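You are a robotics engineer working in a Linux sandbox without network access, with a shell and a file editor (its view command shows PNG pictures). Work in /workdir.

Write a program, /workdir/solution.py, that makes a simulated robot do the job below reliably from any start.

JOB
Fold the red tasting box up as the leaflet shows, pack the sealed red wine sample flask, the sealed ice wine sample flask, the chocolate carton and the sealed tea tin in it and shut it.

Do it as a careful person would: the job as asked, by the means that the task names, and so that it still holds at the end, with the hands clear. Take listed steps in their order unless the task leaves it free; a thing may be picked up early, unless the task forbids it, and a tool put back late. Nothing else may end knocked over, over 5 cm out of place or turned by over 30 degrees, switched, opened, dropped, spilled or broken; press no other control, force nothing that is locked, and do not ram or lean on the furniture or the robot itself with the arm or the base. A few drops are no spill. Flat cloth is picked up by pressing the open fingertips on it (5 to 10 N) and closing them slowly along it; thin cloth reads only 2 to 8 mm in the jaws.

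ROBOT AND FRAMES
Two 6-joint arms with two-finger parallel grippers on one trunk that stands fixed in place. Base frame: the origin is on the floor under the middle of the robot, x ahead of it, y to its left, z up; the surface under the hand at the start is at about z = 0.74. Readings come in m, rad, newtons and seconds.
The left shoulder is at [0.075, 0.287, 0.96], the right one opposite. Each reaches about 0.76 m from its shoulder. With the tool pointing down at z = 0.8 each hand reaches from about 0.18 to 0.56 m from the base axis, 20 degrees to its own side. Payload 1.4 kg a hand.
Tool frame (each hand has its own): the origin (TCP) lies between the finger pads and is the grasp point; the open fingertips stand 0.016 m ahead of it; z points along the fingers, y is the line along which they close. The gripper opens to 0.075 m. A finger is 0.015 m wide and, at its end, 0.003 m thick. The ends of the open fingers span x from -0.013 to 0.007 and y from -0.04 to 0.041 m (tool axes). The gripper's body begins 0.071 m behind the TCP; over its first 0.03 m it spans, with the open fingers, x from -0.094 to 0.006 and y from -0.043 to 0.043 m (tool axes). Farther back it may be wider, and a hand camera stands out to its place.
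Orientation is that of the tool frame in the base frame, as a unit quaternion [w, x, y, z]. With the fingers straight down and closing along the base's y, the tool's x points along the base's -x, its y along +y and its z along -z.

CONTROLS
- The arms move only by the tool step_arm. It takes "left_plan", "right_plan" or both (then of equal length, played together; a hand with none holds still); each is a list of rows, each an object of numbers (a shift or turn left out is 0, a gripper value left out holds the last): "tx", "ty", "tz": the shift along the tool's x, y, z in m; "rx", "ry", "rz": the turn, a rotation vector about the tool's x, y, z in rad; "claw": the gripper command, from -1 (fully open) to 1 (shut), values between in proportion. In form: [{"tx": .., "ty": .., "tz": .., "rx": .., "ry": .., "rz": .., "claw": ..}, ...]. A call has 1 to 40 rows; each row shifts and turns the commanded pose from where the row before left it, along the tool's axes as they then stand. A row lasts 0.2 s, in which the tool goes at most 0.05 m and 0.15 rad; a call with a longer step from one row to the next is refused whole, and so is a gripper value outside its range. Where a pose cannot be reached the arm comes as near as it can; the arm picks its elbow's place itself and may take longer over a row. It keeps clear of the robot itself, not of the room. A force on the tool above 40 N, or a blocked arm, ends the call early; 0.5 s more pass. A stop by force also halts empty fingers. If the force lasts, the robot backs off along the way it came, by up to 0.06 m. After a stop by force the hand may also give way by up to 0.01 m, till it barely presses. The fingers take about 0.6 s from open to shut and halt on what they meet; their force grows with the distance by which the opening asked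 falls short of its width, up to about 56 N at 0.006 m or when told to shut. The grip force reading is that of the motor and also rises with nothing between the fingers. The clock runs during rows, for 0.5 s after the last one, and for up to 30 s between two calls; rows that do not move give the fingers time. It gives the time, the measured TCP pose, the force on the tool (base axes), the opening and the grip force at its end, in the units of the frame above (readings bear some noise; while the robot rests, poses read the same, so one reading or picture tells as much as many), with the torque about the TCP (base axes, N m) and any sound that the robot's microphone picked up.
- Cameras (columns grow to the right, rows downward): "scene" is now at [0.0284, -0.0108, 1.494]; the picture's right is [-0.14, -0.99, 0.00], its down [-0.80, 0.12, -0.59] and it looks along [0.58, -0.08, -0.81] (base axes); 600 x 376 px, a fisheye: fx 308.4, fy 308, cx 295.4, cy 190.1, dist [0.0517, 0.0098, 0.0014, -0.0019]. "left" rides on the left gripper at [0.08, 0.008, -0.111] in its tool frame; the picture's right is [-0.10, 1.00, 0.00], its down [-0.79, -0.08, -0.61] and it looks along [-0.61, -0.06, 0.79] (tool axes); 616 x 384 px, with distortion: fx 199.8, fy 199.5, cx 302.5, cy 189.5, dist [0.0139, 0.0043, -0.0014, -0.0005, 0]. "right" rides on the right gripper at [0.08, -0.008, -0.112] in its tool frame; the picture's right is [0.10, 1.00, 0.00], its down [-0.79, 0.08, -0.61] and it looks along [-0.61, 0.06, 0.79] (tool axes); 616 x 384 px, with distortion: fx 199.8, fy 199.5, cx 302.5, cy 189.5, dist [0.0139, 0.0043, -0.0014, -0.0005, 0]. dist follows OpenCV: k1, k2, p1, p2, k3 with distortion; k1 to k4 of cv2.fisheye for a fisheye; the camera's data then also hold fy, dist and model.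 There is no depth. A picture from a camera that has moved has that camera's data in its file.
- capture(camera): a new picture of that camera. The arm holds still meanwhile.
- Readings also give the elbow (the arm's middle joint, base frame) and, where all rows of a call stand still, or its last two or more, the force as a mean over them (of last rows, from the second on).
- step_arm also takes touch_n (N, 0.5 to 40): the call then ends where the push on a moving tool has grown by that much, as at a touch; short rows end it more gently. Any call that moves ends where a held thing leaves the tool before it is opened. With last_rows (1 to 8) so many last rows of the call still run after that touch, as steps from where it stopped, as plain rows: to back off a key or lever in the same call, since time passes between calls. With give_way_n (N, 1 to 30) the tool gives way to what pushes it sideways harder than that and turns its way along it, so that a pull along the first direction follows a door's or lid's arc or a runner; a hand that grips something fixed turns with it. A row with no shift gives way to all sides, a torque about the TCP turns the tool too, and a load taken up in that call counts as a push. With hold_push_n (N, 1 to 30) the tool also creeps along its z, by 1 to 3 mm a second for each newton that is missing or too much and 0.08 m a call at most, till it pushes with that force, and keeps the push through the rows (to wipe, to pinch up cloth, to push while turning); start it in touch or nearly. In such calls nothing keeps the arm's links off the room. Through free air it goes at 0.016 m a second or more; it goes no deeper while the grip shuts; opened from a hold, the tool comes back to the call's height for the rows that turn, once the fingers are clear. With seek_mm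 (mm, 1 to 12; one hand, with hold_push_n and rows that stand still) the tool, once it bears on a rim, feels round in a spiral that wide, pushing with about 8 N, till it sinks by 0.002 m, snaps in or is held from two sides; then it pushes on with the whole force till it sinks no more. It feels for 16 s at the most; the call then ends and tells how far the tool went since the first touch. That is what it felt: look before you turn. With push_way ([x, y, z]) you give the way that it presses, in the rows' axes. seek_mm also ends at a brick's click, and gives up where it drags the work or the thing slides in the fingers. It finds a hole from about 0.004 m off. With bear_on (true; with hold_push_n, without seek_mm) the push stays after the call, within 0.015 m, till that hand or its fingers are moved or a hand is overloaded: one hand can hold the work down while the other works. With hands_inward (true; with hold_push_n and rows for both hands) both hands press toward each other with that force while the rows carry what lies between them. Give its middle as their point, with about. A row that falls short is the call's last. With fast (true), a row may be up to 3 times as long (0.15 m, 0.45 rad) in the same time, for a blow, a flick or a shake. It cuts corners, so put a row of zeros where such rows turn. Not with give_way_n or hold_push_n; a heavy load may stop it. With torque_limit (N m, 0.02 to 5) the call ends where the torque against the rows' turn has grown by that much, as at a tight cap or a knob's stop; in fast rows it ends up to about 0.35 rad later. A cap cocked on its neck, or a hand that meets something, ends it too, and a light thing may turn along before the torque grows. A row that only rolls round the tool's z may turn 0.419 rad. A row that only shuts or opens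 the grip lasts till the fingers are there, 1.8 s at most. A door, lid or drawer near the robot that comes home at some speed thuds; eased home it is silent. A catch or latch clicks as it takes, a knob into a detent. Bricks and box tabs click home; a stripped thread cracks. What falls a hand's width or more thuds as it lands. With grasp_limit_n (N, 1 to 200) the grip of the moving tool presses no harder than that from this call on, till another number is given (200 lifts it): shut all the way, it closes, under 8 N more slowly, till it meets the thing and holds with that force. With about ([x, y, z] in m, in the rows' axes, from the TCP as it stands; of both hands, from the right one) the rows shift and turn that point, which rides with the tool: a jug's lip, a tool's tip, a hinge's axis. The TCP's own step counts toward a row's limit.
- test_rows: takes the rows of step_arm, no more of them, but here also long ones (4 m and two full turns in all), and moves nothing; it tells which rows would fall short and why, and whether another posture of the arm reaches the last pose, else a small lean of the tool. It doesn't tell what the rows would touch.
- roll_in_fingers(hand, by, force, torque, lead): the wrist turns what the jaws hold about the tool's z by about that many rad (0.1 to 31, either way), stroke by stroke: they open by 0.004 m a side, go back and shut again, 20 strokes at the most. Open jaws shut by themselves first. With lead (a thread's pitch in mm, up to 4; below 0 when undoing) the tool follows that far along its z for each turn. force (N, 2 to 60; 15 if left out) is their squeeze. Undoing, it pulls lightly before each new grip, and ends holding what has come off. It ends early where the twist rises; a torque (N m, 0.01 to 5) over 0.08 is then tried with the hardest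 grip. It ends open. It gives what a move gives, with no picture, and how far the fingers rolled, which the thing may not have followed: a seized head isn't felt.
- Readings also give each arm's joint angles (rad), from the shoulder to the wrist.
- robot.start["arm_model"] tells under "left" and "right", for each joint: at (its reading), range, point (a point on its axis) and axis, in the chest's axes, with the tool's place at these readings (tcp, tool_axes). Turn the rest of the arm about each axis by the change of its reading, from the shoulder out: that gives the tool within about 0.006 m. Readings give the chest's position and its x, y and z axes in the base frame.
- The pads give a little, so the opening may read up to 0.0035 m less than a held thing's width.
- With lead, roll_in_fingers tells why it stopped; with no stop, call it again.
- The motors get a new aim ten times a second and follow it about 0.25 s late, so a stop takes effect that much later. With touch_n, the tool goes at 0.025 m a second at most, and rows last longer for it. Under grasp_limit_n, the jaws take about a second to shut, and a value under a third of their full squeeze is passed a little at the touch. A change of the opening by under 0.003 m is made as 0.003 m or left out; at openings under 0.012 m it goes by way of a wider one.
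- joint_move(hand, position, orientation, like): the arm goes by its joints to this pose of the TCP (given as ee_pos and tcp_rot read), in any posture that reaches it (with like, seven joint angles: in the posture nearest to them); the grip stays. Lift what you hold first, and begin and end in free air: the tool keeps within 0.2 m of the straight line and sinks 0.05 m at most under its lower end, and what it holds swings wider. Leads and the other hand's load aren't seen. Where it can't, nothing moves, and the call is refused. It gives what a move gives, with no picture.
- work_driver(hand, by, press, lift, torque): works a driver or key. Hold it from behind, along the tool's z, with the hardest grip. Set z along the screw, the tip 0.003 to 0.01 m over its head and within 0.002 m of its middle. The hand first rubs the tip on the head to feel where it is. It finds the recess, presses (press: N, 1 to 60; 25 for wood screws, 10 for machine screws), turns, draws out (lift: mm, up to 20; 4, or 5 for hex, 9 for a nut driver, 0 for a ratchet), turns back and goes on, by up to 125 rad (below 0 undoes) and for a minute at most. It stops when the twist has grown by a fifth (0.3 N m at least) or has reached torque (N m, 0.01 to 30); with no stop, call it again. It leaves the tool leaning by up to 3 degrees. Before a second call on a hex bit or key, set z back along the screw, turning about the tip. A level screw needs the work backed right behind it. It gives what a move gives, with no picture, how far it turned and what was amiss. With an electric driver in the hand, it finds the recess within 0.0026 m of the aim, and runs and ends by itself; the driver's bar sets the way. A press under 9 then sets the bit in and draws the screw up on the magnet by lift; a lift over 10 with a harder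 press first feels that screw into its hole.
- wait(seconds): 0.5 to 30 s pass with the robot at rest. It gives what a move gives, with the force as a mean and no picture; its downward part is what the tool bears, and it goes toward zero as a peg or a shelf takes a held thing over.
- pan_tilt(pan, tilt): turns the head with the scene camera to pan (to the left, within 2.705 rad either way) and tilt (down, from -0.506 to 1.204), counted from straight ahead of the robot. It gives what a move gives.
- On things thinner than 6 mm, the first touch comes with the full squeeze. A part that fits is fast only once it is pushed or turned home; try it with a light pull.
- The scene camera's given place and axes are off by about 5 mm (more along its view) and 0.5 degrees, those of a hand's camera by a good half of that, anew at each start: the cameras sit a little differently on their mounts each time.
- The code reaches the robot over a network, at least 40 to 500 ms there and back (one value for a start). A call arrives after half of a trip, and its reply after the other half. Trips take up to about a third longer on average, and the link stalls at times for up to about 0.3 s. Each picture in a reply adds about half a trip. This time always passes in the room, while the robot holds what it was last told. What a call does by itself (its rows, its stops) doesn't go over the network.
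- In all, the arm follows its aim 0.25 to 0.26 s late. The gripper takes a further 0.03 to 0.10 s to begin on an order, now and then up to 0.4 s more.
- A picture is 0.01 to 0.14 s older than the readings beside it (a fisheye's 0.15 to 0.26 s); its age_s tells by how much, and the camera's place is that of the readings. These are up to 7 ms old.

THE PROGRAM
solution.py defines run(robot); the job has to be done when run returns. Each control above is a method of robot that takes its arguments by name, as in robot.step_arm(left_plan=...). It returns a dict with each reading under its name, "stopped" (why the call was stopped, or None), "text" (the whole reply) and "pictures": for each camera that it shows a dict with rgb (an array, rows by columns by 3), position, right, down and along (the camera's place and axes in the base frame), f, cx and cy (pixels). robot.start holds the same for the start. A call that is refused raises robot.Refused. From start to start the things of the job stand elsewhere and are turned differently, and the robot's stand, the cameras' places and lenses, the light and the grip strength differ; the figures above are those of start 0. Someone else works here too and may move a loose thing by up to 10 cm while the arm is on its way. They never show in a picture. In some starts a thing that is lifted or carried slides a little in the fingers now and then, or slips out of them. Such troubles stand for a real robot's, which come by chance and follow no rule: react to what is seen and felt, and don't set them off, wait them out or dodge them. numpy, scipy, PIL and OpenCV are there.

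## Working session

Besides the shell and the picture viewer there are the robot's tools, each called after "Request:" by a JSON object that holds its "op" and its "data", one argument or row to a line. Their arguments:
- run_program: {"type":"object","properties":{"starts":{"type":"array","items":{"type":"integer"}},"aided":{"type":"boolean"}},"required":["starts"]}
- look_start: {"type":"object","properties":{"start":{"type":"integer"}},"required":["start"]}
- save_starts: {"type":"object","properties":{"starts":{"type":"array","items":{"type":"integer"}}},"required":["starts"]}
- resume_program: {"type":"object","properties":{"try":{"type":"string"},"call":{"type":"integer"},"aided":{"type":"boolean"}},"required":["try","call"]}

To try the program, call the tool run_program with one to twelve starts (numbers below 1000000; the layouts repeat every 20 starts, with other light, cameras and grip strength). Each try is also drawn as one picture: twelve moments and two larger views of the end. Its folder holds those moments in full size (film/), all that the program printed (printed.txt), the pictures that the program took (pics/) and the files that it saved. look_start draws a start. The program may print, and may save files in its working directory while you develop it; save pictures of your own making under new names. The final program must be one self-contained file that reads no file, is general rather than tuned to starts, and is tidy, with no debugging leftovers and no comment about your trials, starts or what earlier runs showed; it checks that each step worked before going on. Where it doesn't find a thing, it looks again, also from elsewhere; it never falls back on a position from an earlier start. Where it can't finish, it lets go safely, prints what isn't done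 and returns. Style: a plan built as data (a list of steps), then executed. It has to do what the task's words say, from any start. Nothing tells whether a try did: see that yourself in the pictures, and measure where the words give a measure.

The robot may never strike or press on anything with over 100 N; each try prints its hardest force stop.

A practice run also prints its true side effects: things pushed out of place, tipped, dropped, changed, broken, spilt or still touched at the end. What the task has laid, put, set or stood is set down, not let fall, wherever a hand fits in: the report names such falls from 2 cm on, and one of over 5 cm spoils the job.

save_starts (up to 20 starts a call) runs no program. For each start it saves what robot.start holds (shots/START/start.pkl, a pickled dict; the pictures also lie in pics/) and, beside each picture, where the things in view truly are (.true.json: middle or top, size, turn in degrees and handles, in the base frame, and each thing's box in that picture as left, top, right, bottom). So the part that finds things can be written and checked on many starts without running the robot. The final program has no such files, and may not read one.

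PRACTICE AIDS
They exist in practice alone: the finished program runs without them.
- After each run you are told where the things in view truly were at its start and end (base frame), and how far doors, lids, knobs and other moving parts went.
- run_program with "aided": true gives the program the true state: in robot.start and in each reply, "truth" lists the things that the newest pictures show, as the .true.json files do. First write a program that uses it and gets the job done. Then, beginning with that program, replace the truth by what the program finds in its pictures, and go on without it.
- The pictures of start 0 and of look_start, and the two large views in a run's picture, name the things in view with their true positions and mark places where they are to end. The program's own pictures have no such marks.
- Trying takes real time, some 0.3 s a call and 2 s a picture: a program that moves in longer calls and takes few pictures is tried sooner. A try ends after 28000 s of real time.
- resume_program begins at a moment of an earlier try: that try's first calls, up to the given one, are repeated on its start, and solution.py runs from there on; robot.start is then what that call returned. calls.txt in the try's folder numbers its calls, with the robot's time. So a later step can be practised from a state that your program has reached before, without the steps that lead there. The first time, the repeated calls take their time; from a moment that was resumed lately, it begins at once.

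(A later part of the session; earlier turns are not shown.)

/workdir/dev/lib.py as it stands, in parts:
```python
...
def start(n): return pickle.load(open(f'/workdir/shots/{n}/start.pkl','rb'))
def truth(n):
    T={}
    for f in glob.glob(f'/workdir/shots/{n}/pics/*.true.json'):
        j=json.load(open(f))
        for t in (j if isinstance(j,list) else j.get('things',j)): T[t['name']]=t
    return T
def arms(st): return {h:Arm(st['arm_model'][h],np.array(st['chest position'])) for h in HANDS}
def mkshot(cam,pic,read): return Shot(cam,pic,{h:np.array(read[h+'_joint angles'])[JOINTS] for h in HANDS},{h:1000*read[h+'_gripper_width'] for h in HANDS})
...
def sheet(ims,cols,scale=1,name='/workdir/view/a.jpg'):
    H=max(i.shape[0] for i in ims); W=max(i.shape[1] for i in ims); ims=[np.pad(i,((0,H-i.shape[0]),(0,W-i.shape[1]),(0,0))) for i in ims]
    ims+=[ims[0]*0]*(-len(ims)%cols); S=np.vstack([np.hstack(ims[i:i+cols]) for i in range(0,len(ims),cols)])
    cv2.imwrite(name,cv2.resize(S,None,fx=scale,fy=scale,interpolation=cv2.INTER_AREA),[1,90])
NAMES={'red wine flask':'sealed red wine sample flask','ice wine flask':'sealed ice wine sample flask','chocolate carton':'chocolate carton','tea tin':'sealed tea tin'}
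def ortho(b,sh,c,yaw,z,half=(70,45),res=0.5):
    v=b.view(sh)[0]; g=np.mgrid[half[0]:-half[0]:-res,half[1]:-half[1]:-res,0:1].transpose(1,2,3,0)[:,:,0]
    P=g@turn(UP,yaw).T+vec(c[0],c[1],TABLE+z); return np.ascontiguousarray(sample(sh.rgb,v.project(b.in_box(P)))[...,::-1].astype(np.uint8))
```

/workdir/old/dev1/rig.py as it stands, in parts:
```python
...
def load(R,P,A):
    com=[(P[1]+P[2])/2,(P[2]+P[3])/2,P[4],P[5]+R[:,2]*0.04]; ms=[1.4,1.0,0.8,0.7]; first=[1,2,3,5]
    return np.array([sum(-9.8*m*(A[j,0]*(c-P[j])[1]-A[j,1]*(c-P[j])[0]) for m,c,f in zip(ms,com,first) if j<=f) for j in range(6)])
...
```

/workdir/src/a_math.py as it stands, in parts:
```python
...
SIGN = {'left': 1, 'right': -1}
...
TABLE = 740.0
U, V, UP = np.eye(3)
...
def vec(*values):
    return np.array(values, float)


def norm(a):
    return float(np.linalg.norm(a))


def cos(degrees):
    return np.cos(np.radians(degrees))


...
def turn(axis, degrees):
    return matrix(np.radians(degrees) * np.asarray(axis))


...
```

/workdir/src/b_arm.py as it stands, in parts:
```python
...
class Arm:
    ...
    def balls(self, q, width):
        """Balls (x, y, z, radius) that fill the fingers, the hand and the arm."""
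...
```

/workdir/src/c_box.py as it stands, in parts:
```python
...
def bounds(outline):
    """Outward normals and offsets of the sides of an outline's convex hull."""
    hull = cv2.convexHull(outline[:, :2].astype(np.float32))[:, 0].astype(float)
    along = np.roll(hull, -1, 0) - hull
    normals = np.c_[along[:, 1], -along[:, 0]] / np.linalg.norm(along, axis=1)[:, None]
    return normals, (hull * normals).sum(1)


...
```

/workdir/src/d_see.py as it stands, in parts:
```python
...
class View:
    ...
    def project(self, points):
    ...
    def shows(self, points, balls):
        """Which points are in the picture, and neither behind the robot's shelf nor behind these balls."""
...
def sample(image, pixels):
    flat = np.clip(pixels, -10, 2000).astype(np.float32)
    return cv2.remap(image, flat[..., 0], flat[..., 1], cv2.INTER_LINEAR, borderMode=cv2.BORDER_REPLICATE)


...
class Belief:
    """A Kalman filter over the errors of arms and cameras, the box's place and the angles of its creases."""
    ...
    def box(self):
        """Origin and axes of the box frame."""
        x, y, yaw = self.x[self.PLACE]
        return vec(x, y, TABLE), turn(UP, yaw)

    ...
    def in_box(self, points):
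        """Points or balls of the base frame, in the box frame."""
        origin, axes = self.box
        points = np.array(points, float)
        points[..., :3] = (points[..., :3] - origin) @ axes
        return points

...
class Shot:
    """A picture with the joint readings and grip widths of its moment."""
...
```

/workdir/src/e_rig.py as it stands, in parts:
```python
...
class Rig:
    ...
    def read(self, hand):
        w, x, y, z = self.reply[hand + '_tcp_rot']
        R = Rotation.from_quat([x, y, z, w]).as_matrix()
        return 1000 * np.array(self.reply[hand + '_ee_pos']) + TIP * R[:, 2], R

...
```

```bash
cd /workdir
for n in 100 104 115; do echo $n; grep -v '^[RCIT] ' runs/023_start$n/out.txt | sed 's/|.*//' | tail -8 | cut -c1-260; done; grep -h '^\[' runs/023_*/out.txt | tr '\n' ' '; grep -h FAILED runs/023_*/out.txt; tail -n1 runs/023_start1{00,04}/calls.txt | cut -c1-200
```

```text
100
#46 main l 104,232,87 e -1,1,-4 F -1,-1,-1 w70 r -54,-236,87 e -2,1,-4 F 0,-1,-1 w70 
#51 free l 218,219,90 e 1,1,-1 F 0,0,-1 w70 r 212,-234,79 e 21,-2,-12 F -5,0,-2 w70 
#52 main l 218,218,8 e 1,0,2 F 0,0,1 w70 r 181,-232,-10 e -10,0,-16 F 7,2,-1 w70 
#56 main l 217,218,5 e 0,-1,-1 F 1,0,0 w40 r 192,-232,12 e 2,0,6 F -2,1,-1 w49 
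[11.8, 11.3]
#57 !! [('stopped in row 5 (left hand)', 'the held thing left the tool; the commanded pose is now the measured one')]
#57 main l 215,219,83 e 0,0,0 F -1,1,0 w23 r 200,-233,90 e 0,0,0 F -2,-1,-1 w49 
#57 File "solution.py", line 1126, in run / File "solution.py", line 1155, in main / File "solution.py", line 1106, in go / File "solution.py", line 665, in go <run_path>.Failed: a move was cut short (stopped in row 5 (left hand): the held thing left the tool;
104
#36 free l -207,109,91 e -2,0,0 F 0,0,0 w70 r 89,-239,91 e 0,1,0 F 1,0,0 w70 
#37 main l -204,110,8 e 2,1,2 F 0,0,0 w70 r 89,-238,19 e -1,2,13 F 0,0,12 w70 
#41 main l -208,109,5 e -2,0,-1 F -1,0,1 w40 r 81,-246,17 e -8,-6,11 F -2,2,20 w44 
[10.4, 10.6]
#42 main l -209,109,85 e -4,0,-6 F -2,1,-1 w40 r 92,-239,79 e 2,1,-12 F 2,2,-2 w24 
#45 !! [('stopped in row 5 (right hand)', 'the force on the tool passed its limit at 40 N (the readings are from after the stop); the commanded pose is now the measured one')]
#45 main l -206,109,25 e 0,0,0 F 1,0,-1 w40 r 91,-239,21 e 0,0,0 F -1,1,1 w3 
#45 File "solution.py", line 1126, in run / File "solution.py", line 1157, in main / File "solution.py", line 1106, in go / File "solution.py", line 665, in go <run_path>.Failed: a move was cut short (stopped in row 5 (right hand): the force on the tool passed
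115
#46 main l 12,210,87 e -1,3,-4 F 0,0,-1 w70 r -223,-177,87 e -3,-1,-4 F 0,0,-1 w70 
#51 free l 220,106,89 e 0,1,0 F -2,0,0 w70 r -61,-326,92 e 0,-1,1 F -1,0,0 w70 
#52 main l 227,95,4 e 0,3,-2 F -6,2,1 w70 r -61,-327,10 e 1,-2,4 F 0,0,0 w70 
#56 main l 228,90,6 e 1,-2,0 F -1,0,0 w40 r -62,-325,4 e 0,0,-2 F 0,0,-1 w49 
[13.3, 8.0]
#57 !! [('stopped in row 5 (left hand)', 'the held thing left the tool; the commanded pose is now the measured one')]
#57 main l 218,104,85 e 0,0,0 F -2,0,0 w5 r -62,-325,82 e 0,0,0 F 0,0,-1 w49 
#57 File "solution.py", line 1126, in run / File "solution.py", line 1155, in main / File "solution.py", line 1106, in go / File "solution.py", line 665, in go <run_path>.Failed: a move was cut short (stopped in row 5 (left hand): the held thing left the tool;
[13.9, 9.5] [11.8, 11.3] [10.3, 9.2] [10.1, 10.4] [10.4, 10.6] [6.8, 12.0] [12.2, 8.8] [12.5, 13.2] [12.6, 12.0] [11.5, 11.1] [11.7, 14.7] [7.2, 9.7] [11.9, 13.1] [13.6, 7.6] [13.3, 8.0] [12.6, 12.1] [10.7, 12.5] [11.5, 20.6] [10.4, 8.3] ==> runs/023_start100/calls.txt <==
57 67.5 s step_arm

==> runs/023_start104/calls.txt <==
45 54.0 s step_arm
```

```bash
cd /workdir; grep '^[RCIT] ' runs/023_start10[04]/out.txt | cut -d: -f2; python3 - <<'EOF'
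exec(open('/workdir/dev/lib.py').read())
ims=[]
for n,sel in ((104,[35,40,44]),(100,[49,54,55])):
    L=pickle.load(open(f'runs/023_start{n}/log.pkl','rb'))
    print([(l['call'],l['shot'][0][0]) for l in L[-8:]])
    for l in L:
        if l['call'] in sel:
            ims.append(np.ascontiguousarray(l['shot'][1]['rgb'][::-1,::-1,::-1])); print(n,l['call'],l['shot'][2]['right'])
print(arms(start(0))['right'].limits.T)
sheet(ims,3,0.8)
EOF
```

```text
R [347. 212. 746.] [ 0.  0. -1.]
C [ 300. -279.  746.] [ 0.  0. -1.]
I [459. 225. 746.] [ 0.  0. -1.]
T [ 535. -220.  746.] [ 0.  0. -1.]
R [300. 221. 746.] [ 0.  0. -1.]
C [ 332. -235.  746.] [ 0.  0. -1.]
[(30, 'l'), (31, 'r'), (34, 'l'), (35, 'r'), (39, 'l'), (40, 'r'), (43, 'l'), (44, 'r')]
104 35 [ 0.38  0.23  2.12  0.73  1.57 -1.1 ]
104 40 [ 0.39  0.41  2.23  0.43  1.58 -1.09]
104 44 [ 0.38  0.26  2.13  0.68  1.58 -1.1 ]
[(39, 'l'), (40, 'r'), (43, 'l'), (44, 'r'), (49, 'l'), (50, 'r'), (54, 'l'), (55, 'r')]
100 49 [0.17 1.25 0.4  1.37 1.55 0.01]
100 54 [0.17 1.25 0.71 1.15 1.55 0.  ]
100 55 [0.17 1.25 0.71 1.15 1.55 0.  ]
[[-2.58 -1.54  0.03 -1.54  0.03 -2.06]
 [ 3.02  2.06  3.05  1.54  3.11  2.06]]
```

View /workdir/view/a.jpg

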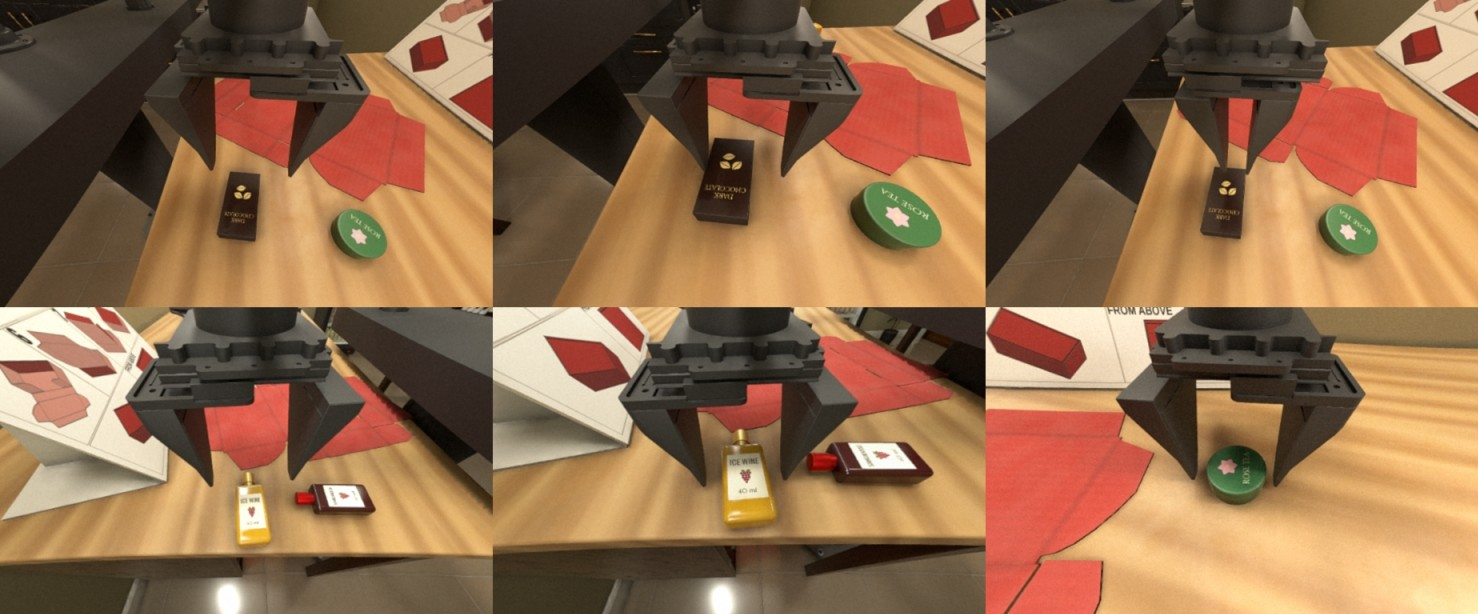

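```bash
cd /workdir; cat >> dev/lib.py <<'EOF'
def itemdata():
    for d in sorted(glob.glob('/workdir/runs/023_*')):
        n=int(d[-3:]); L=pickle.load(open(d+'/log.pkl','rb')); k=max(i for i,l in enumerate(L) if 'x1' in l)
        b=Belief(arms(start(n%20))); b.x=L[k]['x1'].copy(); b.x[54:60]=0; b.P=L[k+1]['P']
        hov={nm:Shot(*L[k+1+i]['shot']) for nm,i in zip(NAMES,(0,6,1,7)) if k+1+i<len(L)}
        yield n,b,Shot(*L[0]['shot']),hov,truth(n%20),L[k+1:]
EOF
python3 - <<'EOF'
exec(open('/workdir/dev/lib.py').read())
rows=[[] for _ in range(8)]
for n,b,sc,hov,T,_ in itemdata():
    for i,nm in enumerate(NAMES):
        t=T[NAMES[nm]]; c=np.array(t['centre'])*1000
        h=(42,70) if i<3 else (42,70)
        rows[2*i].append(ortho(b,sc,c,t['yaw']+180,20,h,0.9)); rows[2*i+1].append(ortho(b,hov.get(nm,sc),c,t['yaw']+180,20,h,0.9))
sheet(sum(rows,[]),10)
EOF
```

```text
(no output)
```

View /workdir/view/a.jpg

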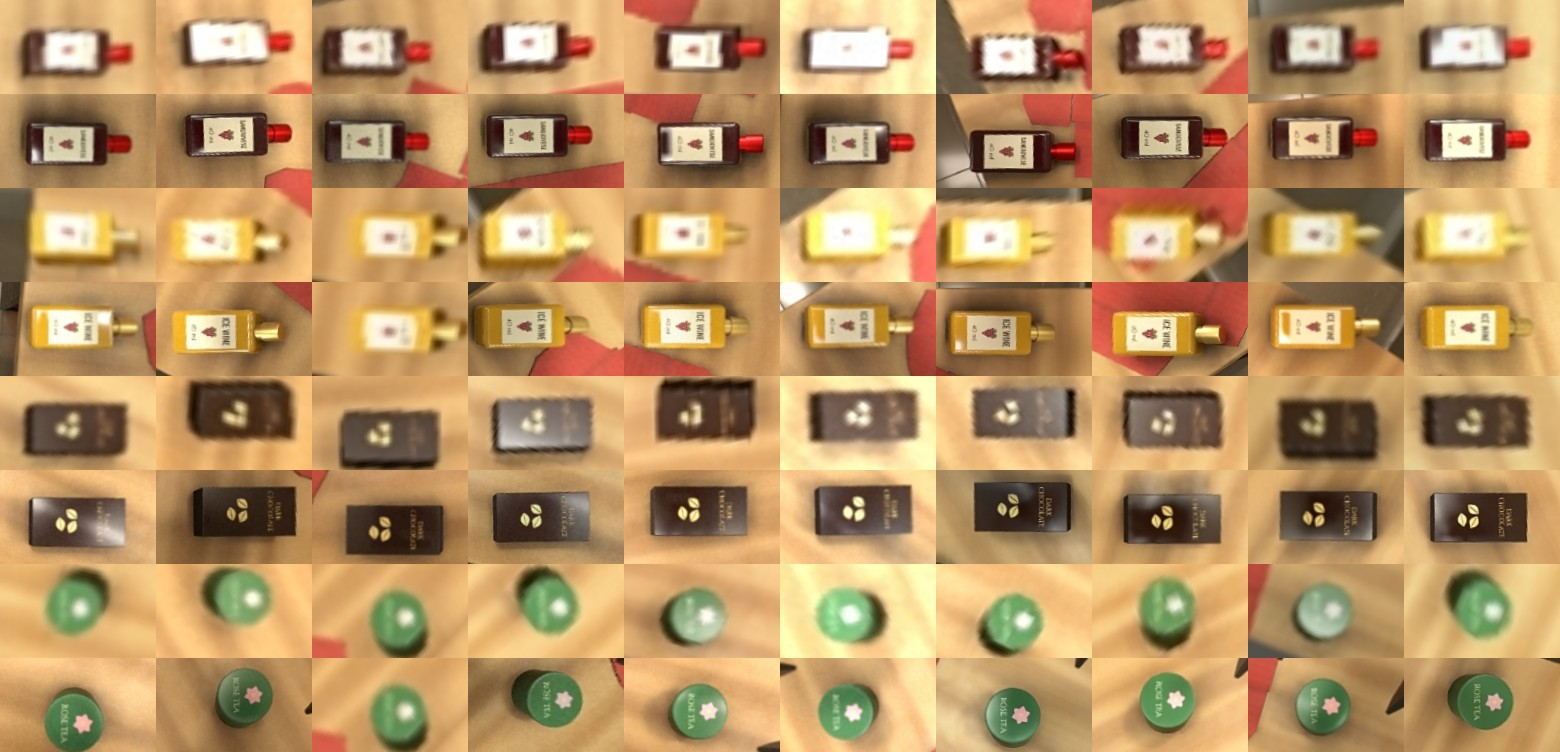

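```bash
cd /workdir; python3 - <<'EOF'
exec(open('/workdir/dev/lib.py').read())
ims=[]
for n,b,sc,hov,T,_ in itemdata():
    im=ortho(b,sc,(500,-50),0,0,(400,600),3.0)
    for x in range(200,900,200): cv2.line(im,(0,int((900-x)/3)),(400,int((900-x)/3)),(255,200,0),1)
    for y in range(-400,600,200): cv2.line(im,(int((550-y)/3),0),(int((550-y)/3),300),(255,200,0) if y else (255,0,0),1)
    cv2.putText(im,str(n),(3,260),0,0.5,(0,255,255)); ims.append(im)
for n in (7,16):
    L=pickle.load(open(f'runs/013_start{n}/log.pkl','rb')); b=Belief(arms(start(n))); b.x=L[14]['x1']; ims.append(ortho(b,Shot(*L[0]['shot']),(500,-50),0,0,(400,600),3.0))
sheet(ims,4)
EOF
```

```text
Traceback (most recent call last):
  File "<stdin>", line 9, in <module>
IndexError: list index out of range
```

```bash
cd /workdir; python3 - <<'EOF'
exec(open('/workdir/dev/lib.py').read())
ims=[]
for n,b,sc,hov,T,_ in itemdata():
    im=ortho(b,sc,(500,-50),0,0,(400,600),3.0)
    for x in range(200,900,200): cv2.line(im,(0,int((900-x)/3)),(400,int((900-x)/3)),(255,200,0),1)
    for y in range(-400,600,200): cv2.line(im,(int((550-y)/3),0),(int((550-y)/3),300),(255,200,0) if y else (255,0,0),1)
    cv2.putText(im,str(n),(3,260),0,0.5,(0,255,255)); ims.append(im)
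sheet(ims,4)
EOF
```

```text
(no output)
```

View /workdir/view/a.jpg

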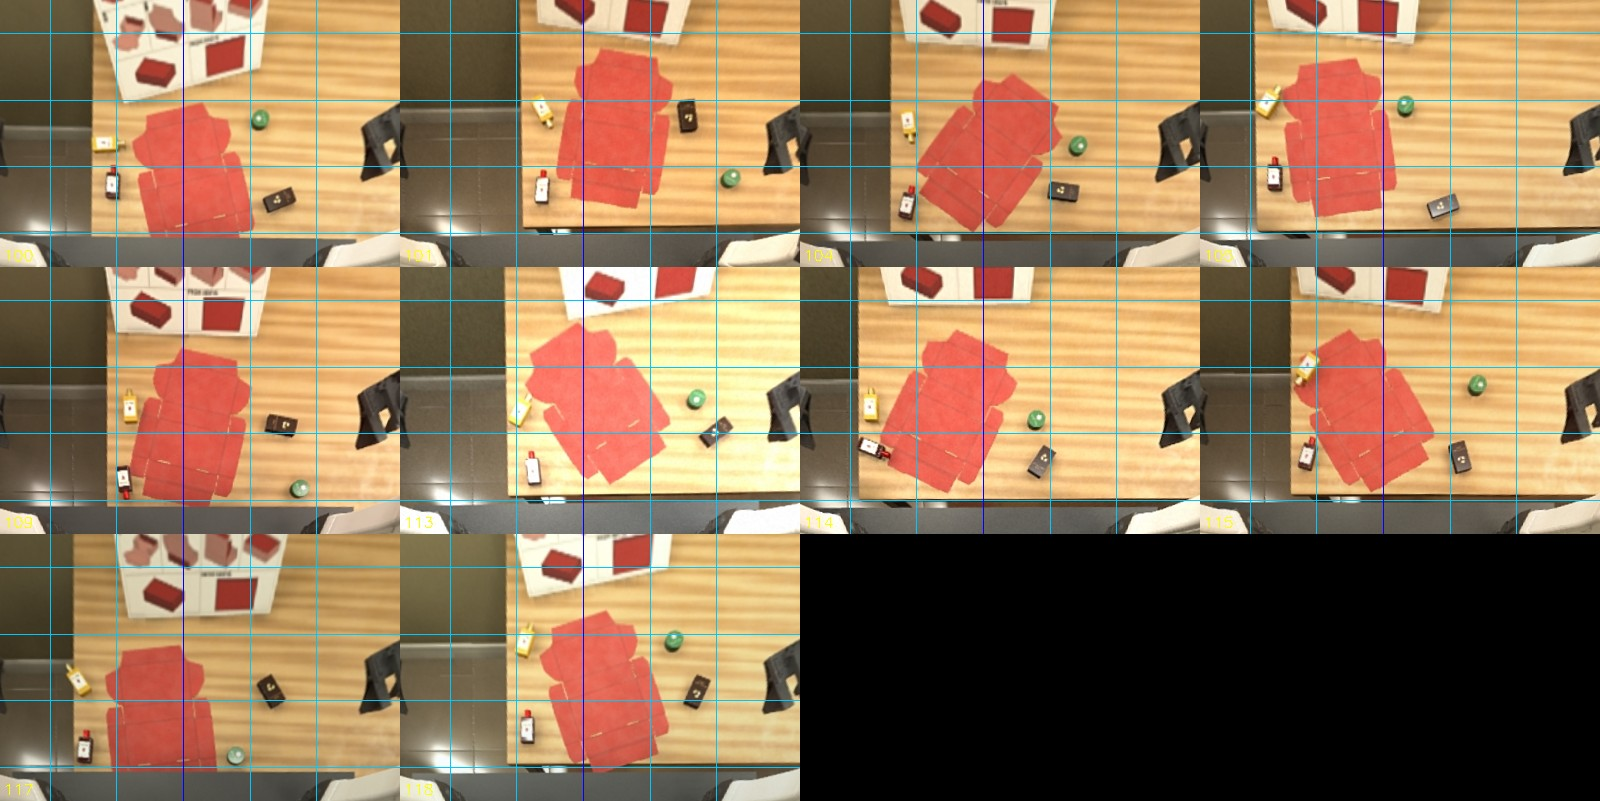

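```bash
cd /workdir
python3 - <<'EOF'
exec(open('/workdir/dev/lib.py').read())
ims=[]
for n,b,sc,hov,T,_ in itemdata():
    for nm,ns in (('red wine flask',(118,109)),('ice wine flask',(118,101))):
        if n in ns:
            t=T[NAMES[nm]]; c=np.array(t['centre'])*1000; im=ortho(b,hov[nm],c,t['yaw']+180,20.5,(35,65),0.2)
            for k in range(-60,61,10): cv2.line(im,(325+5*k,0),(325+5*k,350 if k%50==0 else 14),(255,200,0))
            for k in range(-30,31,10): cv2.line(im,(0,175+5*k),(14,175+5*k),(255,200,0))
            ims.append(im)
sheet(ims,2)
EOF
```

```text
(no output)
```

View /workdir/view/a.jpg

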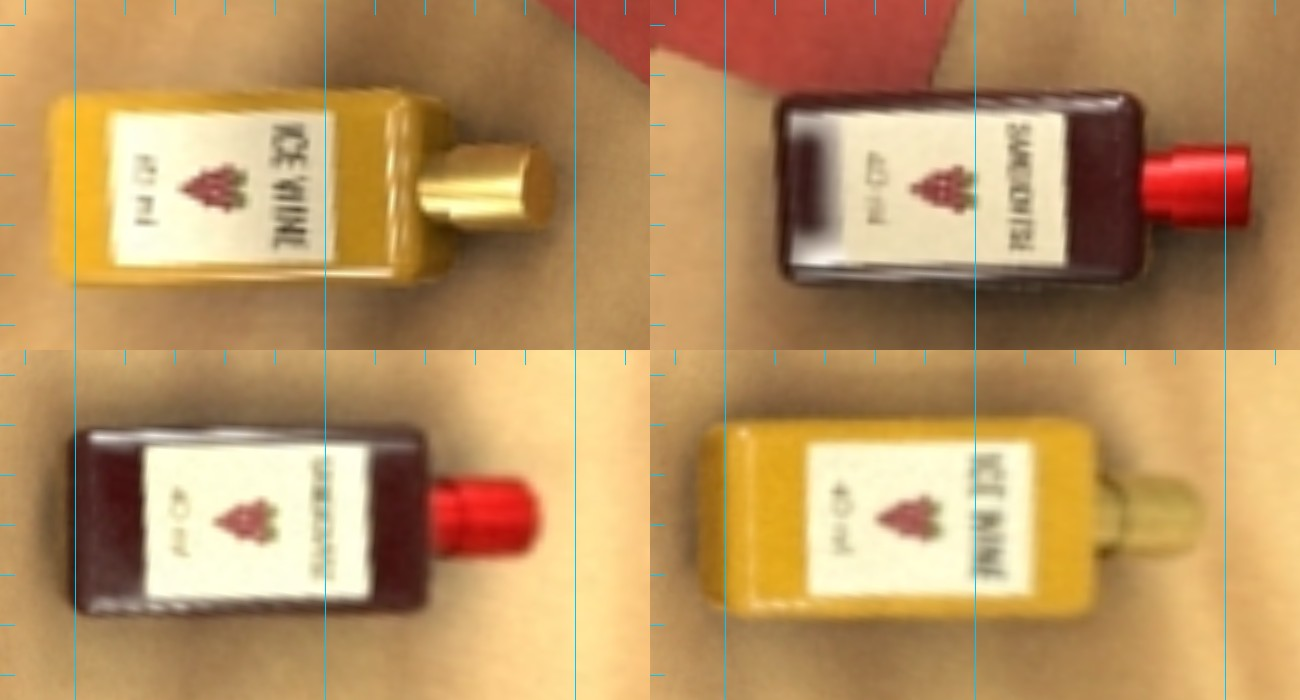

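```bash
cd /workdir; cat > src/d_things.py <<'EOF'
# ---------------------------------------------------------------- seeing the samples

# A sample: the hand that takes it; its body's length, width, height and corner radius; its colour; whether it is a
# flask, with a white label and a cap; and its berth in the box (u, v of its middle, and which way it lies).
Item = namedtuple('Item', 'hand length width height corner colour flask berth')
ITEMS = {'red wine flask': Item('left', 73, 40, 21, 4, 'drab', True, (3, 65, 0)),
         'ice wine flask': Item('left', 73, 40, 21, 4, 'yellow', True, (3, 16, 0)),
         'chocolate carton': Item('right', 85, 45, 20, 1, 'drab', False, (-19, -51, 90)),
         'tea tin': Item('right', 50, 50, 22, 25, 'green', False, (33, -44, 0))}
CAP = 23


def ramp(value, low, high):
    return np.clip((value - low) / (high - low), 0, 1).astype(np.float32)


def colours(rgb, shot):
    """How much pixels look like the samples' colours, judged against the wood of the table in this shot."""
    red, green, blue = shot.rgb[::4, ::4].reshape(-1, 3).T + 1
    wooden = (np.abs(green / red - 0.8) < 0.16) & (np.abs(blue / green - 0.6) < 0.17) & (red > np.median(red))
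    wood = np.median(np.c_[red, green, blue][wooden], 0) if wooden.sum() > 50 else vec(210, 160, 100)
    red, green, blue = np.moveaxis(rgb, -1, 0) + 1
    pale = ramp(blue / red - wood[2] / wood[0], 0.12, 0.24)
    greenish = ramp(green / red, 1.0, 1.12)
    return {'white': pale * ramp(green / wood[1], 0.55, 0.8),
            'drab': np.maximum(pale, ramp(red / wood[0], 0.52, 0.36)) * (1 - ramp(green / red, 1.1, 1.2)),
            'yellow': ramp(blue / green - wood[2] / wood[1], -0.12, -0.26) * ramp(green / red, 0.45, 0.6),
            'green': greenish * ramp(green / blue, 1.05, 1.2)}


def outside(item, points):
    """How far points, given along and across a sample, lie outside its body."""
    over = np.abs(points[..., :2]) - vec(item.length, item.width) / 2 + item.corner
    return np.linalg.norm(np.maximum(over, 0), axis=-1) + np.minimum(over.max(-1), 0) - item.corner


def square(half, cell):
    """A level grid of points round the origin."""
    ticks = cell * np.arange(-(half // cell), half // cell + 1)
    return np.stack(np.meshgrid(ticks, ticks, [0.0], indexing='ij'), -1)[:, :, 0]


def seen_at(belief, shot, points):
    """The colours that a shot has at points of the base frame, and which of these it shows."""
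    view, points = belief.view(shot)[0], belief.in_box(points)
    return sample(shot.rgb, view.project(points)), view.shows(points, belief.in_box(shot.balls(belief)))


def match_item(belief, shot, item, top, span, cell, yaws):
    """The score, x, y and yaw of the best match for a sample, within span of a point at the height of its top."""
    rgb, shown = seen_at(belief, shot, top + square(span + 66, cell))
    shown = shown.astype(np.float32)
    maps = colours(rgb, shot)
    origin, axes = belief.box
    eye, patch, best = origin + axes @ belief.view(shot)[0].eye - top, square(66, cell), (0, *top[:2], 0)
    for yaw in yaws:
        R = turn(UP, yaw)
        body = np.min([outside(item, (patch + (patch - eye) * depth / eye[2]) @ R)
                       for depth in np.linspace(2 * item.flask, item.height - 2 * item.flask, 3)], 0)
        label = (np.abs(patch @ R)[..., :2] - [22.5, 15.5]).max(-1) + 99 * (not item.flask)
        inside, labelled = ramp(body, cell / 2, -cell / 2), ramp(label, cell / 2, -cell / 2)
        parts = [(maps[item.colour], inside - labelled), (1 - maps[item.colour], ramp(body, 8, 6) - inside)]
        score = 1
        for colour, mask in parts + [(maps['white'], labelled)] * item.flask:
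            right, visible = (cv2.matchTemplate(a, mask / mask.sum(), cv2.TM_CCORR) for a in (colour * shown, shown))
            score = score * right / np.maximum(visible, 0.6)
        _, score, _, (column, row) = cv2.minMaxLoc(score)
        best = max(best, (score, *(top[:2] + cell * (vec(row, column) - span // cell)), yaw))
    return best


def cap_evidence(belief, shot, item, spot, lift):
    """Above 0 if a flask's cap seems to be at the end that its yaw points to, since that differs more from its flanks."""
    patch = np.mgrid[44:58:2, -5:6:2, 0:1].reshape(3, -1).T
    contrast = []
    for yaw in (spot[2], spot[2] + 180):
        points = (patch + V * vec(0, 16, -16)[:, None, None]) @ turn(UP, yaw).T
        middle, *flanks = np.log(seen_at(belief, shot, points + vec(*spot[:2], TABLE + lift + item.height / 2))[0] + 10)
        contrast.append(np.min([np.abs(middle - flank).mean() + 3 * (middle - flank).std(-1).mean() for flank in flanks]))
    return contrast[0] - contrast[1]


def find_item(belief, shot, item, near, span, lift=0):
    """The x, y and yaw of a sample's body and how sure that is, if the shot shows it within span of a place."""
    top = vec(*near[:2], TABLE + lift + item.height)
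    is_round = item.length == item.width
    _, *top[:2], yaw = match_item(belief, shot, item, top, span, 3, [0] if is_round else range(0, 180, 12))
    score, *spot = match_item(belief, shot, item, top, 9, 1, [0] if is_round else yaw + np.arange(-12, 13, 1.5))
    return vec(*spot), score


EOF
cat > dev/t3.py <<'EOF'
exec(open('/workdir/dev/lib.py').read())
for n,b,sc,hov,T,L in itemdata():
    o=f'{n}'; tb=T['red tasting box']; 
    for i,(nm,item) in enumerate(ITEMS.items()):
        t=T[NAMES[nm]]; c=(np.array(t['centre'])-tb['centre'])*1000; ty=t['yaw']+90
        dy=b.x[62]-tb['yaw']-90; c=turn(UP,dy)@c+b.box[0]; ty+=dy
        if item.flask: c=c-11.5*turn(UP,ty)@U
        k=(0,6,1,7)[i]; o+=' |'
        for j,sh in enumerate([sc]+[Shot(*L[k+m]['shot']) for m in (0,2) if k+m<len(L)]):
            t0=time.time(); sp,s=find_item(b,sh,item,(430,SIGN[item.hand]*230) if j==0 else c+[20,-30,0],300 if j==0 else 120)
            e=''
            if item.flask: e=f" c{cap_evidence(b,sh,item,sp,0)*np.sign(cos(sp[2]-ty))*10:.0f}"
            o+=f" {s*100:.0f}:{norm(sp[:2]-c[:2]):.0f}"+(f"/{(sp[2]-ty+90)%180-90:.0f}" if i<3 else '')+e
            if j==1: c=vec(*sp[:2],0)
    print(o)
print(time.time()-t0)
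EOF
python3 dev/t3.py
```

```text
100 | 57:284/-74 c1 69:3/-2 c31 44:2/-0 c27 | 39:2/1 c2 46:1/-0 c3 57:0/1 c4 | 56:440/70 87:1/-0 82:1/-0 | 69:3 81:22 77:16
101 | 65:1/5 c18 75:1/2 c30 38:1/0 c24 | 23:1/-3 c6 53:2/0 c9 47:2/2 c4 | 67:3/-1 86:3/0 79:2/0 | 67:1 74:5 71:1
104 | 58:1/1 c16 73:1/-0 c27 50:0/-2 c24 | 31:1/1 c4 | 70:0/-1 86:2/1 86:1/1 | 70:2
105 | 59:2/5 c13 70:3/0 c30 34:1/0 c27 | 46:1/1 c6 55:2/-1 c3 22:1/1 c4 | 88:2/-0 90:2/-0 77:0/1 | 73:1 77:3 56:4
109 | 55:462/81 c-0 63:3/-1 c25 51:2/-1 c26 | 49:3/-0 c2 62:2/-0 c3 60:2/-0 c6 | 63:2/-5 83:2/-0 87:1/-0 | 61:3 76:1 70:2
113 | 65:2/5 c10 62:2/-1 c26 24:1/1 c27 | 47:2/1 c3 53:1/1 c6 41:1/1 c7 | 49:91/-38 77:3/-0 78:2/3 | 75:8 78:1 66:2
114 | 54:2/-0 c24 55:3/1 c26 60:1/-0 c29 | 50:1/0 c2 54:1/-1 c4 51:1/0 c7 | 77:2/0 87:1/0 80:1/0 | 73:5 83:3 80:1
115 | 47:2/3 c12 68:1/1 c29 37:1/-0 c19 | 34:2/-0 c6 59:1/-0 c10 35:4/-2 c8 | 65:0/1 82:2/1 68:1/-1 | 67:1 80:1 73:2
117 | 61:2/3 c14 46:2/0 c28 38:1/0 c28 | 39:1/1 c5 47:1/-2 c8 59:1/-2 c7 | 71:3/-3 84:4/0 66:1/-1 | 60:4 82:4 80:1
118 | 62:2/4 c15 73:1/1 c28 62:1/1 c28 | 35:1/-0 c2 67:3/-0 c2 42:1/-0 c5 | 61:1/-3 86:1/-0 80:55/4 | 77:2 80:4 76:2
0.05045509338378906
```

```bash
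cd /workdir; python3 - <<'EOF'
p='src/d_things.py'; s=open(p).read()
a=s.index("    pale = ramp"); b=s.index("def outside")
s=s[:a]+'''    pale = ramp(blue / red - wood[2] / wood[0], 0.12, 0.24)
    bluish, not_red = blue / green - wood[2] / wood[1], ramp(green / red, 0.48, 0.6)
    drab = np.max([pale, ramp(bluish, 0.1, 0.2) * not_red, ramp(red / wood[0], 0.48, 0.34)], 0)
    maps = {'drab': drab * ramp(green / red, 1.2, 1.1),
            'yellow': ramp(bluish, -0.12, -0.26) * not_red,
            'green': ramp(green / red, 1.0, 1.12) * ramp(green / blue, 1.05, 1.2),
            'white': pale * ramp(green / wood[1], 0.35, 0.6)}
    maps['ground'] = 1 - np.max(list(maps.values()), 0)
    maps['wood'] = maps['ground'] * not_red * ramp(red / wood[0], 0.5, 0.6)
    maps['paper'] = pale * ramp(green / wood[1], 0.7, 0.9)
    return maps


'''+s[b:]
s=s.replace("(1 - maps[item.colour], ramp(body, 8, 6) - inside)","(maps['ground'], ramp(body, 8, 6) - inside)")
open(p,'w').write(s)
EOF
python3 dev/t3.py
```

```text
100 | 54:4/7 c8 74:3/-2 c31 53:2/-0 c27 | 38:1/-0 c3 46:1/-0 c3 58:0/1 c4 | 58:3/4 88:1/-0 79:1/-0 | 69:3 79:22 59:15
101 | 70:2/2 c20 77:1/2 c30 48:1/-1 c23 | 22:1/-3 c6 53:2/0 c9 44:2/2 c4 | 59:3/-3 85:3/0 82:2/0 | 67:4 74:5 64:1
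104 | 64:2/-0 c18 77:1/-0 c27 57:0/-0 c26 | 31:1/1 c4 | 74:2/-1 84:2/1 84:1/1 | 70:3
105 | 60:3/5 c13 75:4/-1 c30 45:2/0 c27 | 45:1/2 c5 55:2/-1 c3 21:1/-1 c4 | 90:2/-0 90:2/-0 78:0/1 | 73:2 77:3 45:1
109 | 55:462/81 c-0 69:3/0 c27 59:2/-1 c26 | 49:3/-0 c2 59:2/-0 c3 53:2/-0 c6 | 53:2/-5 83:1/-0 88:0/-0 | 60:2 76:1 63:2
113 | 70:2/5 c10 68:2/-2 c27 35:1/1 c27 | 46:2/1 c3 53:1/1 c6 40:1/1 c7 | 49:91/-38 77:4/-0 76:1/1 | 74:7 78:1 56:2
114 | 61:1/1 c19 55:3/1 c26 61:1/-0 c29 | 50:1/0 c2 47:1/0 c4 47:1/0 c7 | 81:3/-1 86:3/0 80:3/0 | 73:4 82:3 47:1
115 | 55:2/4 c12 70:1/1 c29 40:1/-0 c19 | 32:2/-0 c6 56:1/-0 c10 28:4/-0 c10 | 76:1/1 80:1/1 70:1/-1 | 67:1 80:1 70:1
117 | 64:2/2 c15 49:2/0 c28 44:1/0 c28 | 38:1/-0 c5 46:1/-2 c8 51:1/-2 c7 | 65:2/-4 83:4/-1 69:1/-1 | 57:2 82:4 64:0
118 | 70:2/2 c16 74:1/1 c28 67:1/1 c28 | 35:1/-0 c2 67:3/-0 c2 41:1/-0 c5 | 53:2/-3 86:1/-0 82:55/4 | 77:2 80:4 67:1
0.048601627349853516
```

```bash
cd /workdir; python3 - <<'EOF'
exec(open('/workdir/dev/lib.py').read())
ims=[]
for n,b,sc,hov,T,L in itemdata():
    if n not in (101,109,113): continue
    rgb,shown=seen_at(b,sc,(vec(480,-100,TABLE+20)+square(420,2))[::-1,::-1][40:-60]); m=colours(rgb,sc)
    im=sum(m[k][...,None]*np.array(c) for k,c in (('drab',(120,0,0)),('yellow',(0,255,255)),('green',(0,255,0)),('paper',(135,255,255)),('wood',(0,60,120))))*shown[...,None]
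    ims+=[rgb[...,::-1].astype(np.uint8),np.clip(im,0,255).astype(np.uint8)]
sheet(ims[::2]+ims[1::2],3)
EOF
```

```text
(no output)
```

View /workdir/view/a.jpg

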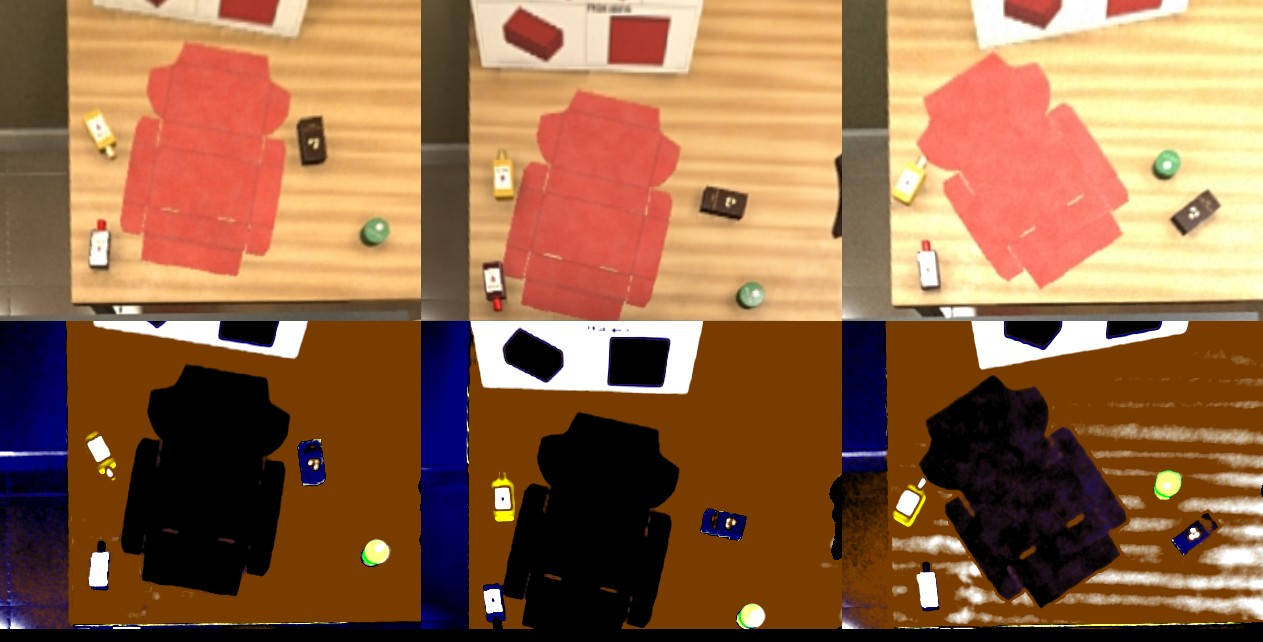

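Request:
{"op": "save_starts", "data": {
  "starts": [200,201,202,203,204,205,206,207,208,209,210,211,212,213,214,215,216,217,218,219]
}}

```text
shots/200: start.pkl, pics/000_scene.true.json, pics/000_right.true.json, pics/000_left.true.json
shots/201: start.pkl, pics/000_scene.true.json, pics/000_right.true.json, pics/000_left.true.json
shots/202: start.pkl, pics/000_scene.true.json, pics/000_right.true.json, pics/000_left.true.json
shots/203: start.pkl, pics/000_scene.true.json, pics/000_right.true.json, pics/000_left.true.json
shots/204: start.pkl, pics/000_scene.true.json, pics/000_right.true.json, pics/000_left.true.json
shots/205: start.pkl, pics/000_scene.true.json, pics/000_right.true.json, pics/000_left.true.json
shots/206: start.pkl, pics/000_scene.true.json, pics/000_right.true.json, pics/000_left.true.json
shots/207: start.pkl, pics/000_scene.true.json, pics/000_right.true.json, pics/000_left.true.json
shots/208: start.pkl, pics/000_scene.true.json, pics/000_right.true.json, pics/000_left.true.json
shots/209: start.pkl, pics/000_scene.true.json, pics/000_right.true.json, pics/000_left.true.json
shots/210: start.pkl, pics/000_scene.true.json, pics/000_right.true.json, pics/000_left.true.json
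shots/211: start.pkl, pics/000_scene.true.json, pics/000_right.true.json, pics/000_left.true.json
shots/212: start.pkl, pics/000_scene.true.json, pics/000_right.true.json, pics/000_left.true.json
shots/213: start.pkl, pics/000_scene.true.json, pics/000_right.true.json, pics/000_left.true.json
shots/214: start.pkl, pics/000_scene.true.json, pics/000_right.true.json, pics/000_left.true.json
shots/215: start.pkl, pics/000_scene.true.json, pics/000_right.true.json, pics/000_left.true.json
shots/216: start.pkl, pics/000_scene.true.json, pics/000_right.true.json, pics/000_left.true.json
shots/217: start.pkl, pics/000_scene.true.json, pics/000_right.true.json, pics/000_left.true.json
shots/218: start.pkl, pics/000_scene.true.json, pics/000_right.true.json, pics/000_left.true.json
shots/219: start.pkl, pics/000_scene.true.json, pics/000_right.true.json, pics/000_left.true.json
```

```bash
cd /workdir; python3 - <<'EOF'
p='src/d_things.py'; s=open(p).read()
a=s.index("    pale = ramp"); b=s.index("def outside")
s=s[:a]+'''    glare = 0.13 * ramp(red, 225, 250)
    pale = ramp(blue / red - np.minimum(wood[2] / wood[0] + glare, 0.68), 0.12, 0.24)
    bluish, not_red = blue / green - wood[2] / wood[1], ramp(green / red, 0.52, 0.6)
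    dark = ramp(red / wood[0] - 0.2 * ramp(bluish, 0, 0.1) * not_red, 0.48, 0.34)
    maps = {'drab': np.maximum(pale, dark) * ramp(green / red, 1.2, 1.1),
            'yellow': ramp(bluish, -0.08, -0.2) * not_red * ramp(green / red, 1.1, 1.0),
            'green': ramp(green / red, 1.0, 1.12) * ramp(green / blue, 1.05, 1.2),
            'white': pale * ramp(green / wood[1], 0.35, 0.6)}
    maps['ground'] = 1 - np.max(list(maps.values()), 0)
    maps['wood'] = maps['ground'] * not_red * ramp(red / wood[0], 0.55, 0.65)
    maps['paper'] = pale * ramp(green / wood[1], 0.7, 0.9)
    return maps


'''+s[b:]
a=s.index("def match_item"); b=s.index("    maps = colours(rgb, shot)")
s=s[:a]+'''def find_leaflet(belief, shot):
    """The outline on the table of what the leaflet takes up or hides."""
    points = vec(700, 0, TABLE) + square(450, 4)
    rgb, shown = seen_at(belief, shot, points)
    paper = ((colours(rgb, shot)['paper'] > 0.5) & shown & (points[..., 0] > 500)).astype(np.uint8)
    _, labels, stats, _ = cv2.connectedComponentsWithStats(cv2.morphologyEx(paper, cv2.MORPH_OPEN, np.ones((3, 3))))
    areas = np.r_[0, stats[1:, cv2.CC_STAT_AREA]]
    return points[labels == areas.argmax()] if areas.max() > 600 else points[-2:].reshape(-1, 3)


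def away_from(outline, points):
    """How far points lie outside a convex outline that is given by its bounds."""
    normals, offsets = outline
    return (points[..., :2] @ normals.T - offsets).max(-1)


def match_item(belief, shot, item, top, span, cell, yaws):
    """The score, x, y and yaw of the best match for a sample, within span of a point at the height of its top."""
    points = top + square(span + 66, cell)
    rgb, shown = seen_at(belief, shot, points)
    shown = (shown & (away_from(belief.leaflet, points) > 10)).astype(np.float32)
'''+s[b:]
open(p,'w').write(s)
p='dev/lib.py'; s=open(p).read()
s=s.replace("        yield n,b,Shot(*L[0]","        b.leaflet=bounds(find_leaflet(b,Shot(*L[0]['shot'])))\n        yield n,b,Shot(*L[0]")
open(p,'w').write(s)
EOF
cat > dev/t4.py <<'EOF'
exec(open('/workdir/dev/lib.py').read())
res={}
for n in [*range(20),*range(200,220)]:
    st=start(n); b=Belief(arms(st)); T=truth(n); sc=mkshot('scene',st['pictures']['scene'],st); b.leaflet=bounds(find_leaflet(b,sc))
    for cam in ('scene','left','right'):
        sh=mkshot(cam,st['pictures'][cam],st)
        for nm,item in ITEMS.items():
            if cam not in ('scene',item.hand): continue
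            t=T[NAMES[nm]]; c=np.array(t['centre'])*1000
            vis=seen_at(b,sh,c+square(50,10))[1].mean()
            if vis<0.85: continue
            sp,s=find_item(b,sh,item,(430,SIGN[item.hand]*230) if cam=='scene' else c,300 if cam=='scene' else 130)
            ok=norm(sp[:2]-c[:2])<(35 if cam=='scene' else 70)
            res.setdefault((nm,cam=='scene'),[]).append(round(s*100) if ok else -round(s*100))
            if not ok: print('miss',n,cam,nm,(sp[:2]-c[:2]).round(),round(s,2))
            if ok and item.flask and cap_evidence(b,sh,item,sp,0)*cos(sp[2]-t['yaw']-90)<0.05: print('cap',n,cam,nm,round(cap_evidence(b,sh,item,sp,0)*cos(sp[2]-t['yaw']-90),2))
for k,v in res.items(): print(k,len(v),sorted(v)[:8],np.median(v))
EOF
python3 dev/t3.py | cut -c1-170; python3 dev/t4.py | tail -25
```

```text
100 | 62:3/6 c12 73:2/-0 c31 52:1/-0 c27 | 41:1/3 c2 50:1/-0 c3 54:0/1 c4 | 83:1/1 88:2/-0 78:1/1 | 69:3 79:22 57:15
101 | 69:1/3 c19 59:1/2 c30 47:1/0 c24 | 31:1/0 c6 50:2/2 c8 45:2/2 c4 | 69:1/-4 87:3/0 81:2/0 | 67:4 74:5 64:1
104 | 70:1/-2 c19 73:1/-0 c28 53:1/-0 c26 | 36:2/-1 c4 | 87:0/-1 86:2/-1 87:2/1 | 70:3
105 | 65:2/5 c13 69:3/0 c30 45:1/0 c27 | 47:2/2 c6 55:2/-1 c3 21:1/1 c4 | 91:2/-0 91:2/-0 73:0/1 | 73:1 77:3 45:1
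109 | 58:1/3 c17 44:2/0 c26 57:2/-1 c26 | 45:3/-2 c2 51:2/-0 c3 51:2/-0 c6 | 70:2/-5 88:2/-0 83:1/-0 | 60:2 76:1 62:2
113 | 66:3/5 c9 67:2/1 c26 35:1/1 c27 | 55:2/1 c3 55:1/1 c6 35:1/1 c7 | 61:2/4 84:4/-0 77:2/1 | 75:6 78:1 55:2
114 | 57:3/1 c24 55:4/-0 c26 40:2/-2 c30 | 52:1/-1 c2 48:1/-1 c4 43:1/0 c7 | 89:3/0 87:1/0 80:1/0 | 73:4 82:3 45:2
115 | 63:1/3 c12 75:1/1 c29 40:1/-0 c19 | 32:2/-0 c7 33:1/-0 c10 28:4/-0 c10 | 87:1/1 84:1/1 68:0/1 | 67:1 80:1 69:1
117 | 72:2/2 c15 28:100/-55 c1 26:6/69 c-0 | 41:2/-2 c6 19:0/-3 c6 30:1/-2 c7 | 73:3/-4 87:4/0 66:1/-1 | 57:2 82:4 61:1
118 | 70:1/4 c16 67:1/1 c28 69:2/1 c27 | 39:1/-2 c1 34:3/-0 c2 42:1/-0 c5 | 75:2/-3 88:1/-0 85:55/3 | 77:2 80:4 66:1
0.051897287368774414
miss 6 scene red wine flask [-19. 158.] 0.39
miss 202 scene red wine flask [-90. 149.] 0.31
miss 207 scene red wine flask [231. 149.] 0.13
miss 217 scene chocolate carton [-165.  102.] 0.33
('red wine flask', False) 38 [16, 20, 23, 49, 49, 50, 56, 62] 67.5
('chocolate carton', False) 33 [55, 76, 78, 79, 79, 80, 81, 82] 85.0
('tea tin', False) 13 [57, 63, 64, 67, 71, 71, 72, 73] 72.0
('chocolate carton', True) 29 [-33, 27, 29, 43, 58, 61, 62, 66] 73.0
('tea tin', True) 5 [51, 57, 63, 65, 76] 63.0
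('red wine flask', True) 28 [-39, -31, -13, 25, 26, 32, 33, 34] 52.5
('ice wine flask', False) 7 [35, 39, 42, 43, 44, 50, 58] 43.0
('ice wine flask', True) 4 [44, 45, 50, 60] 47.5
```

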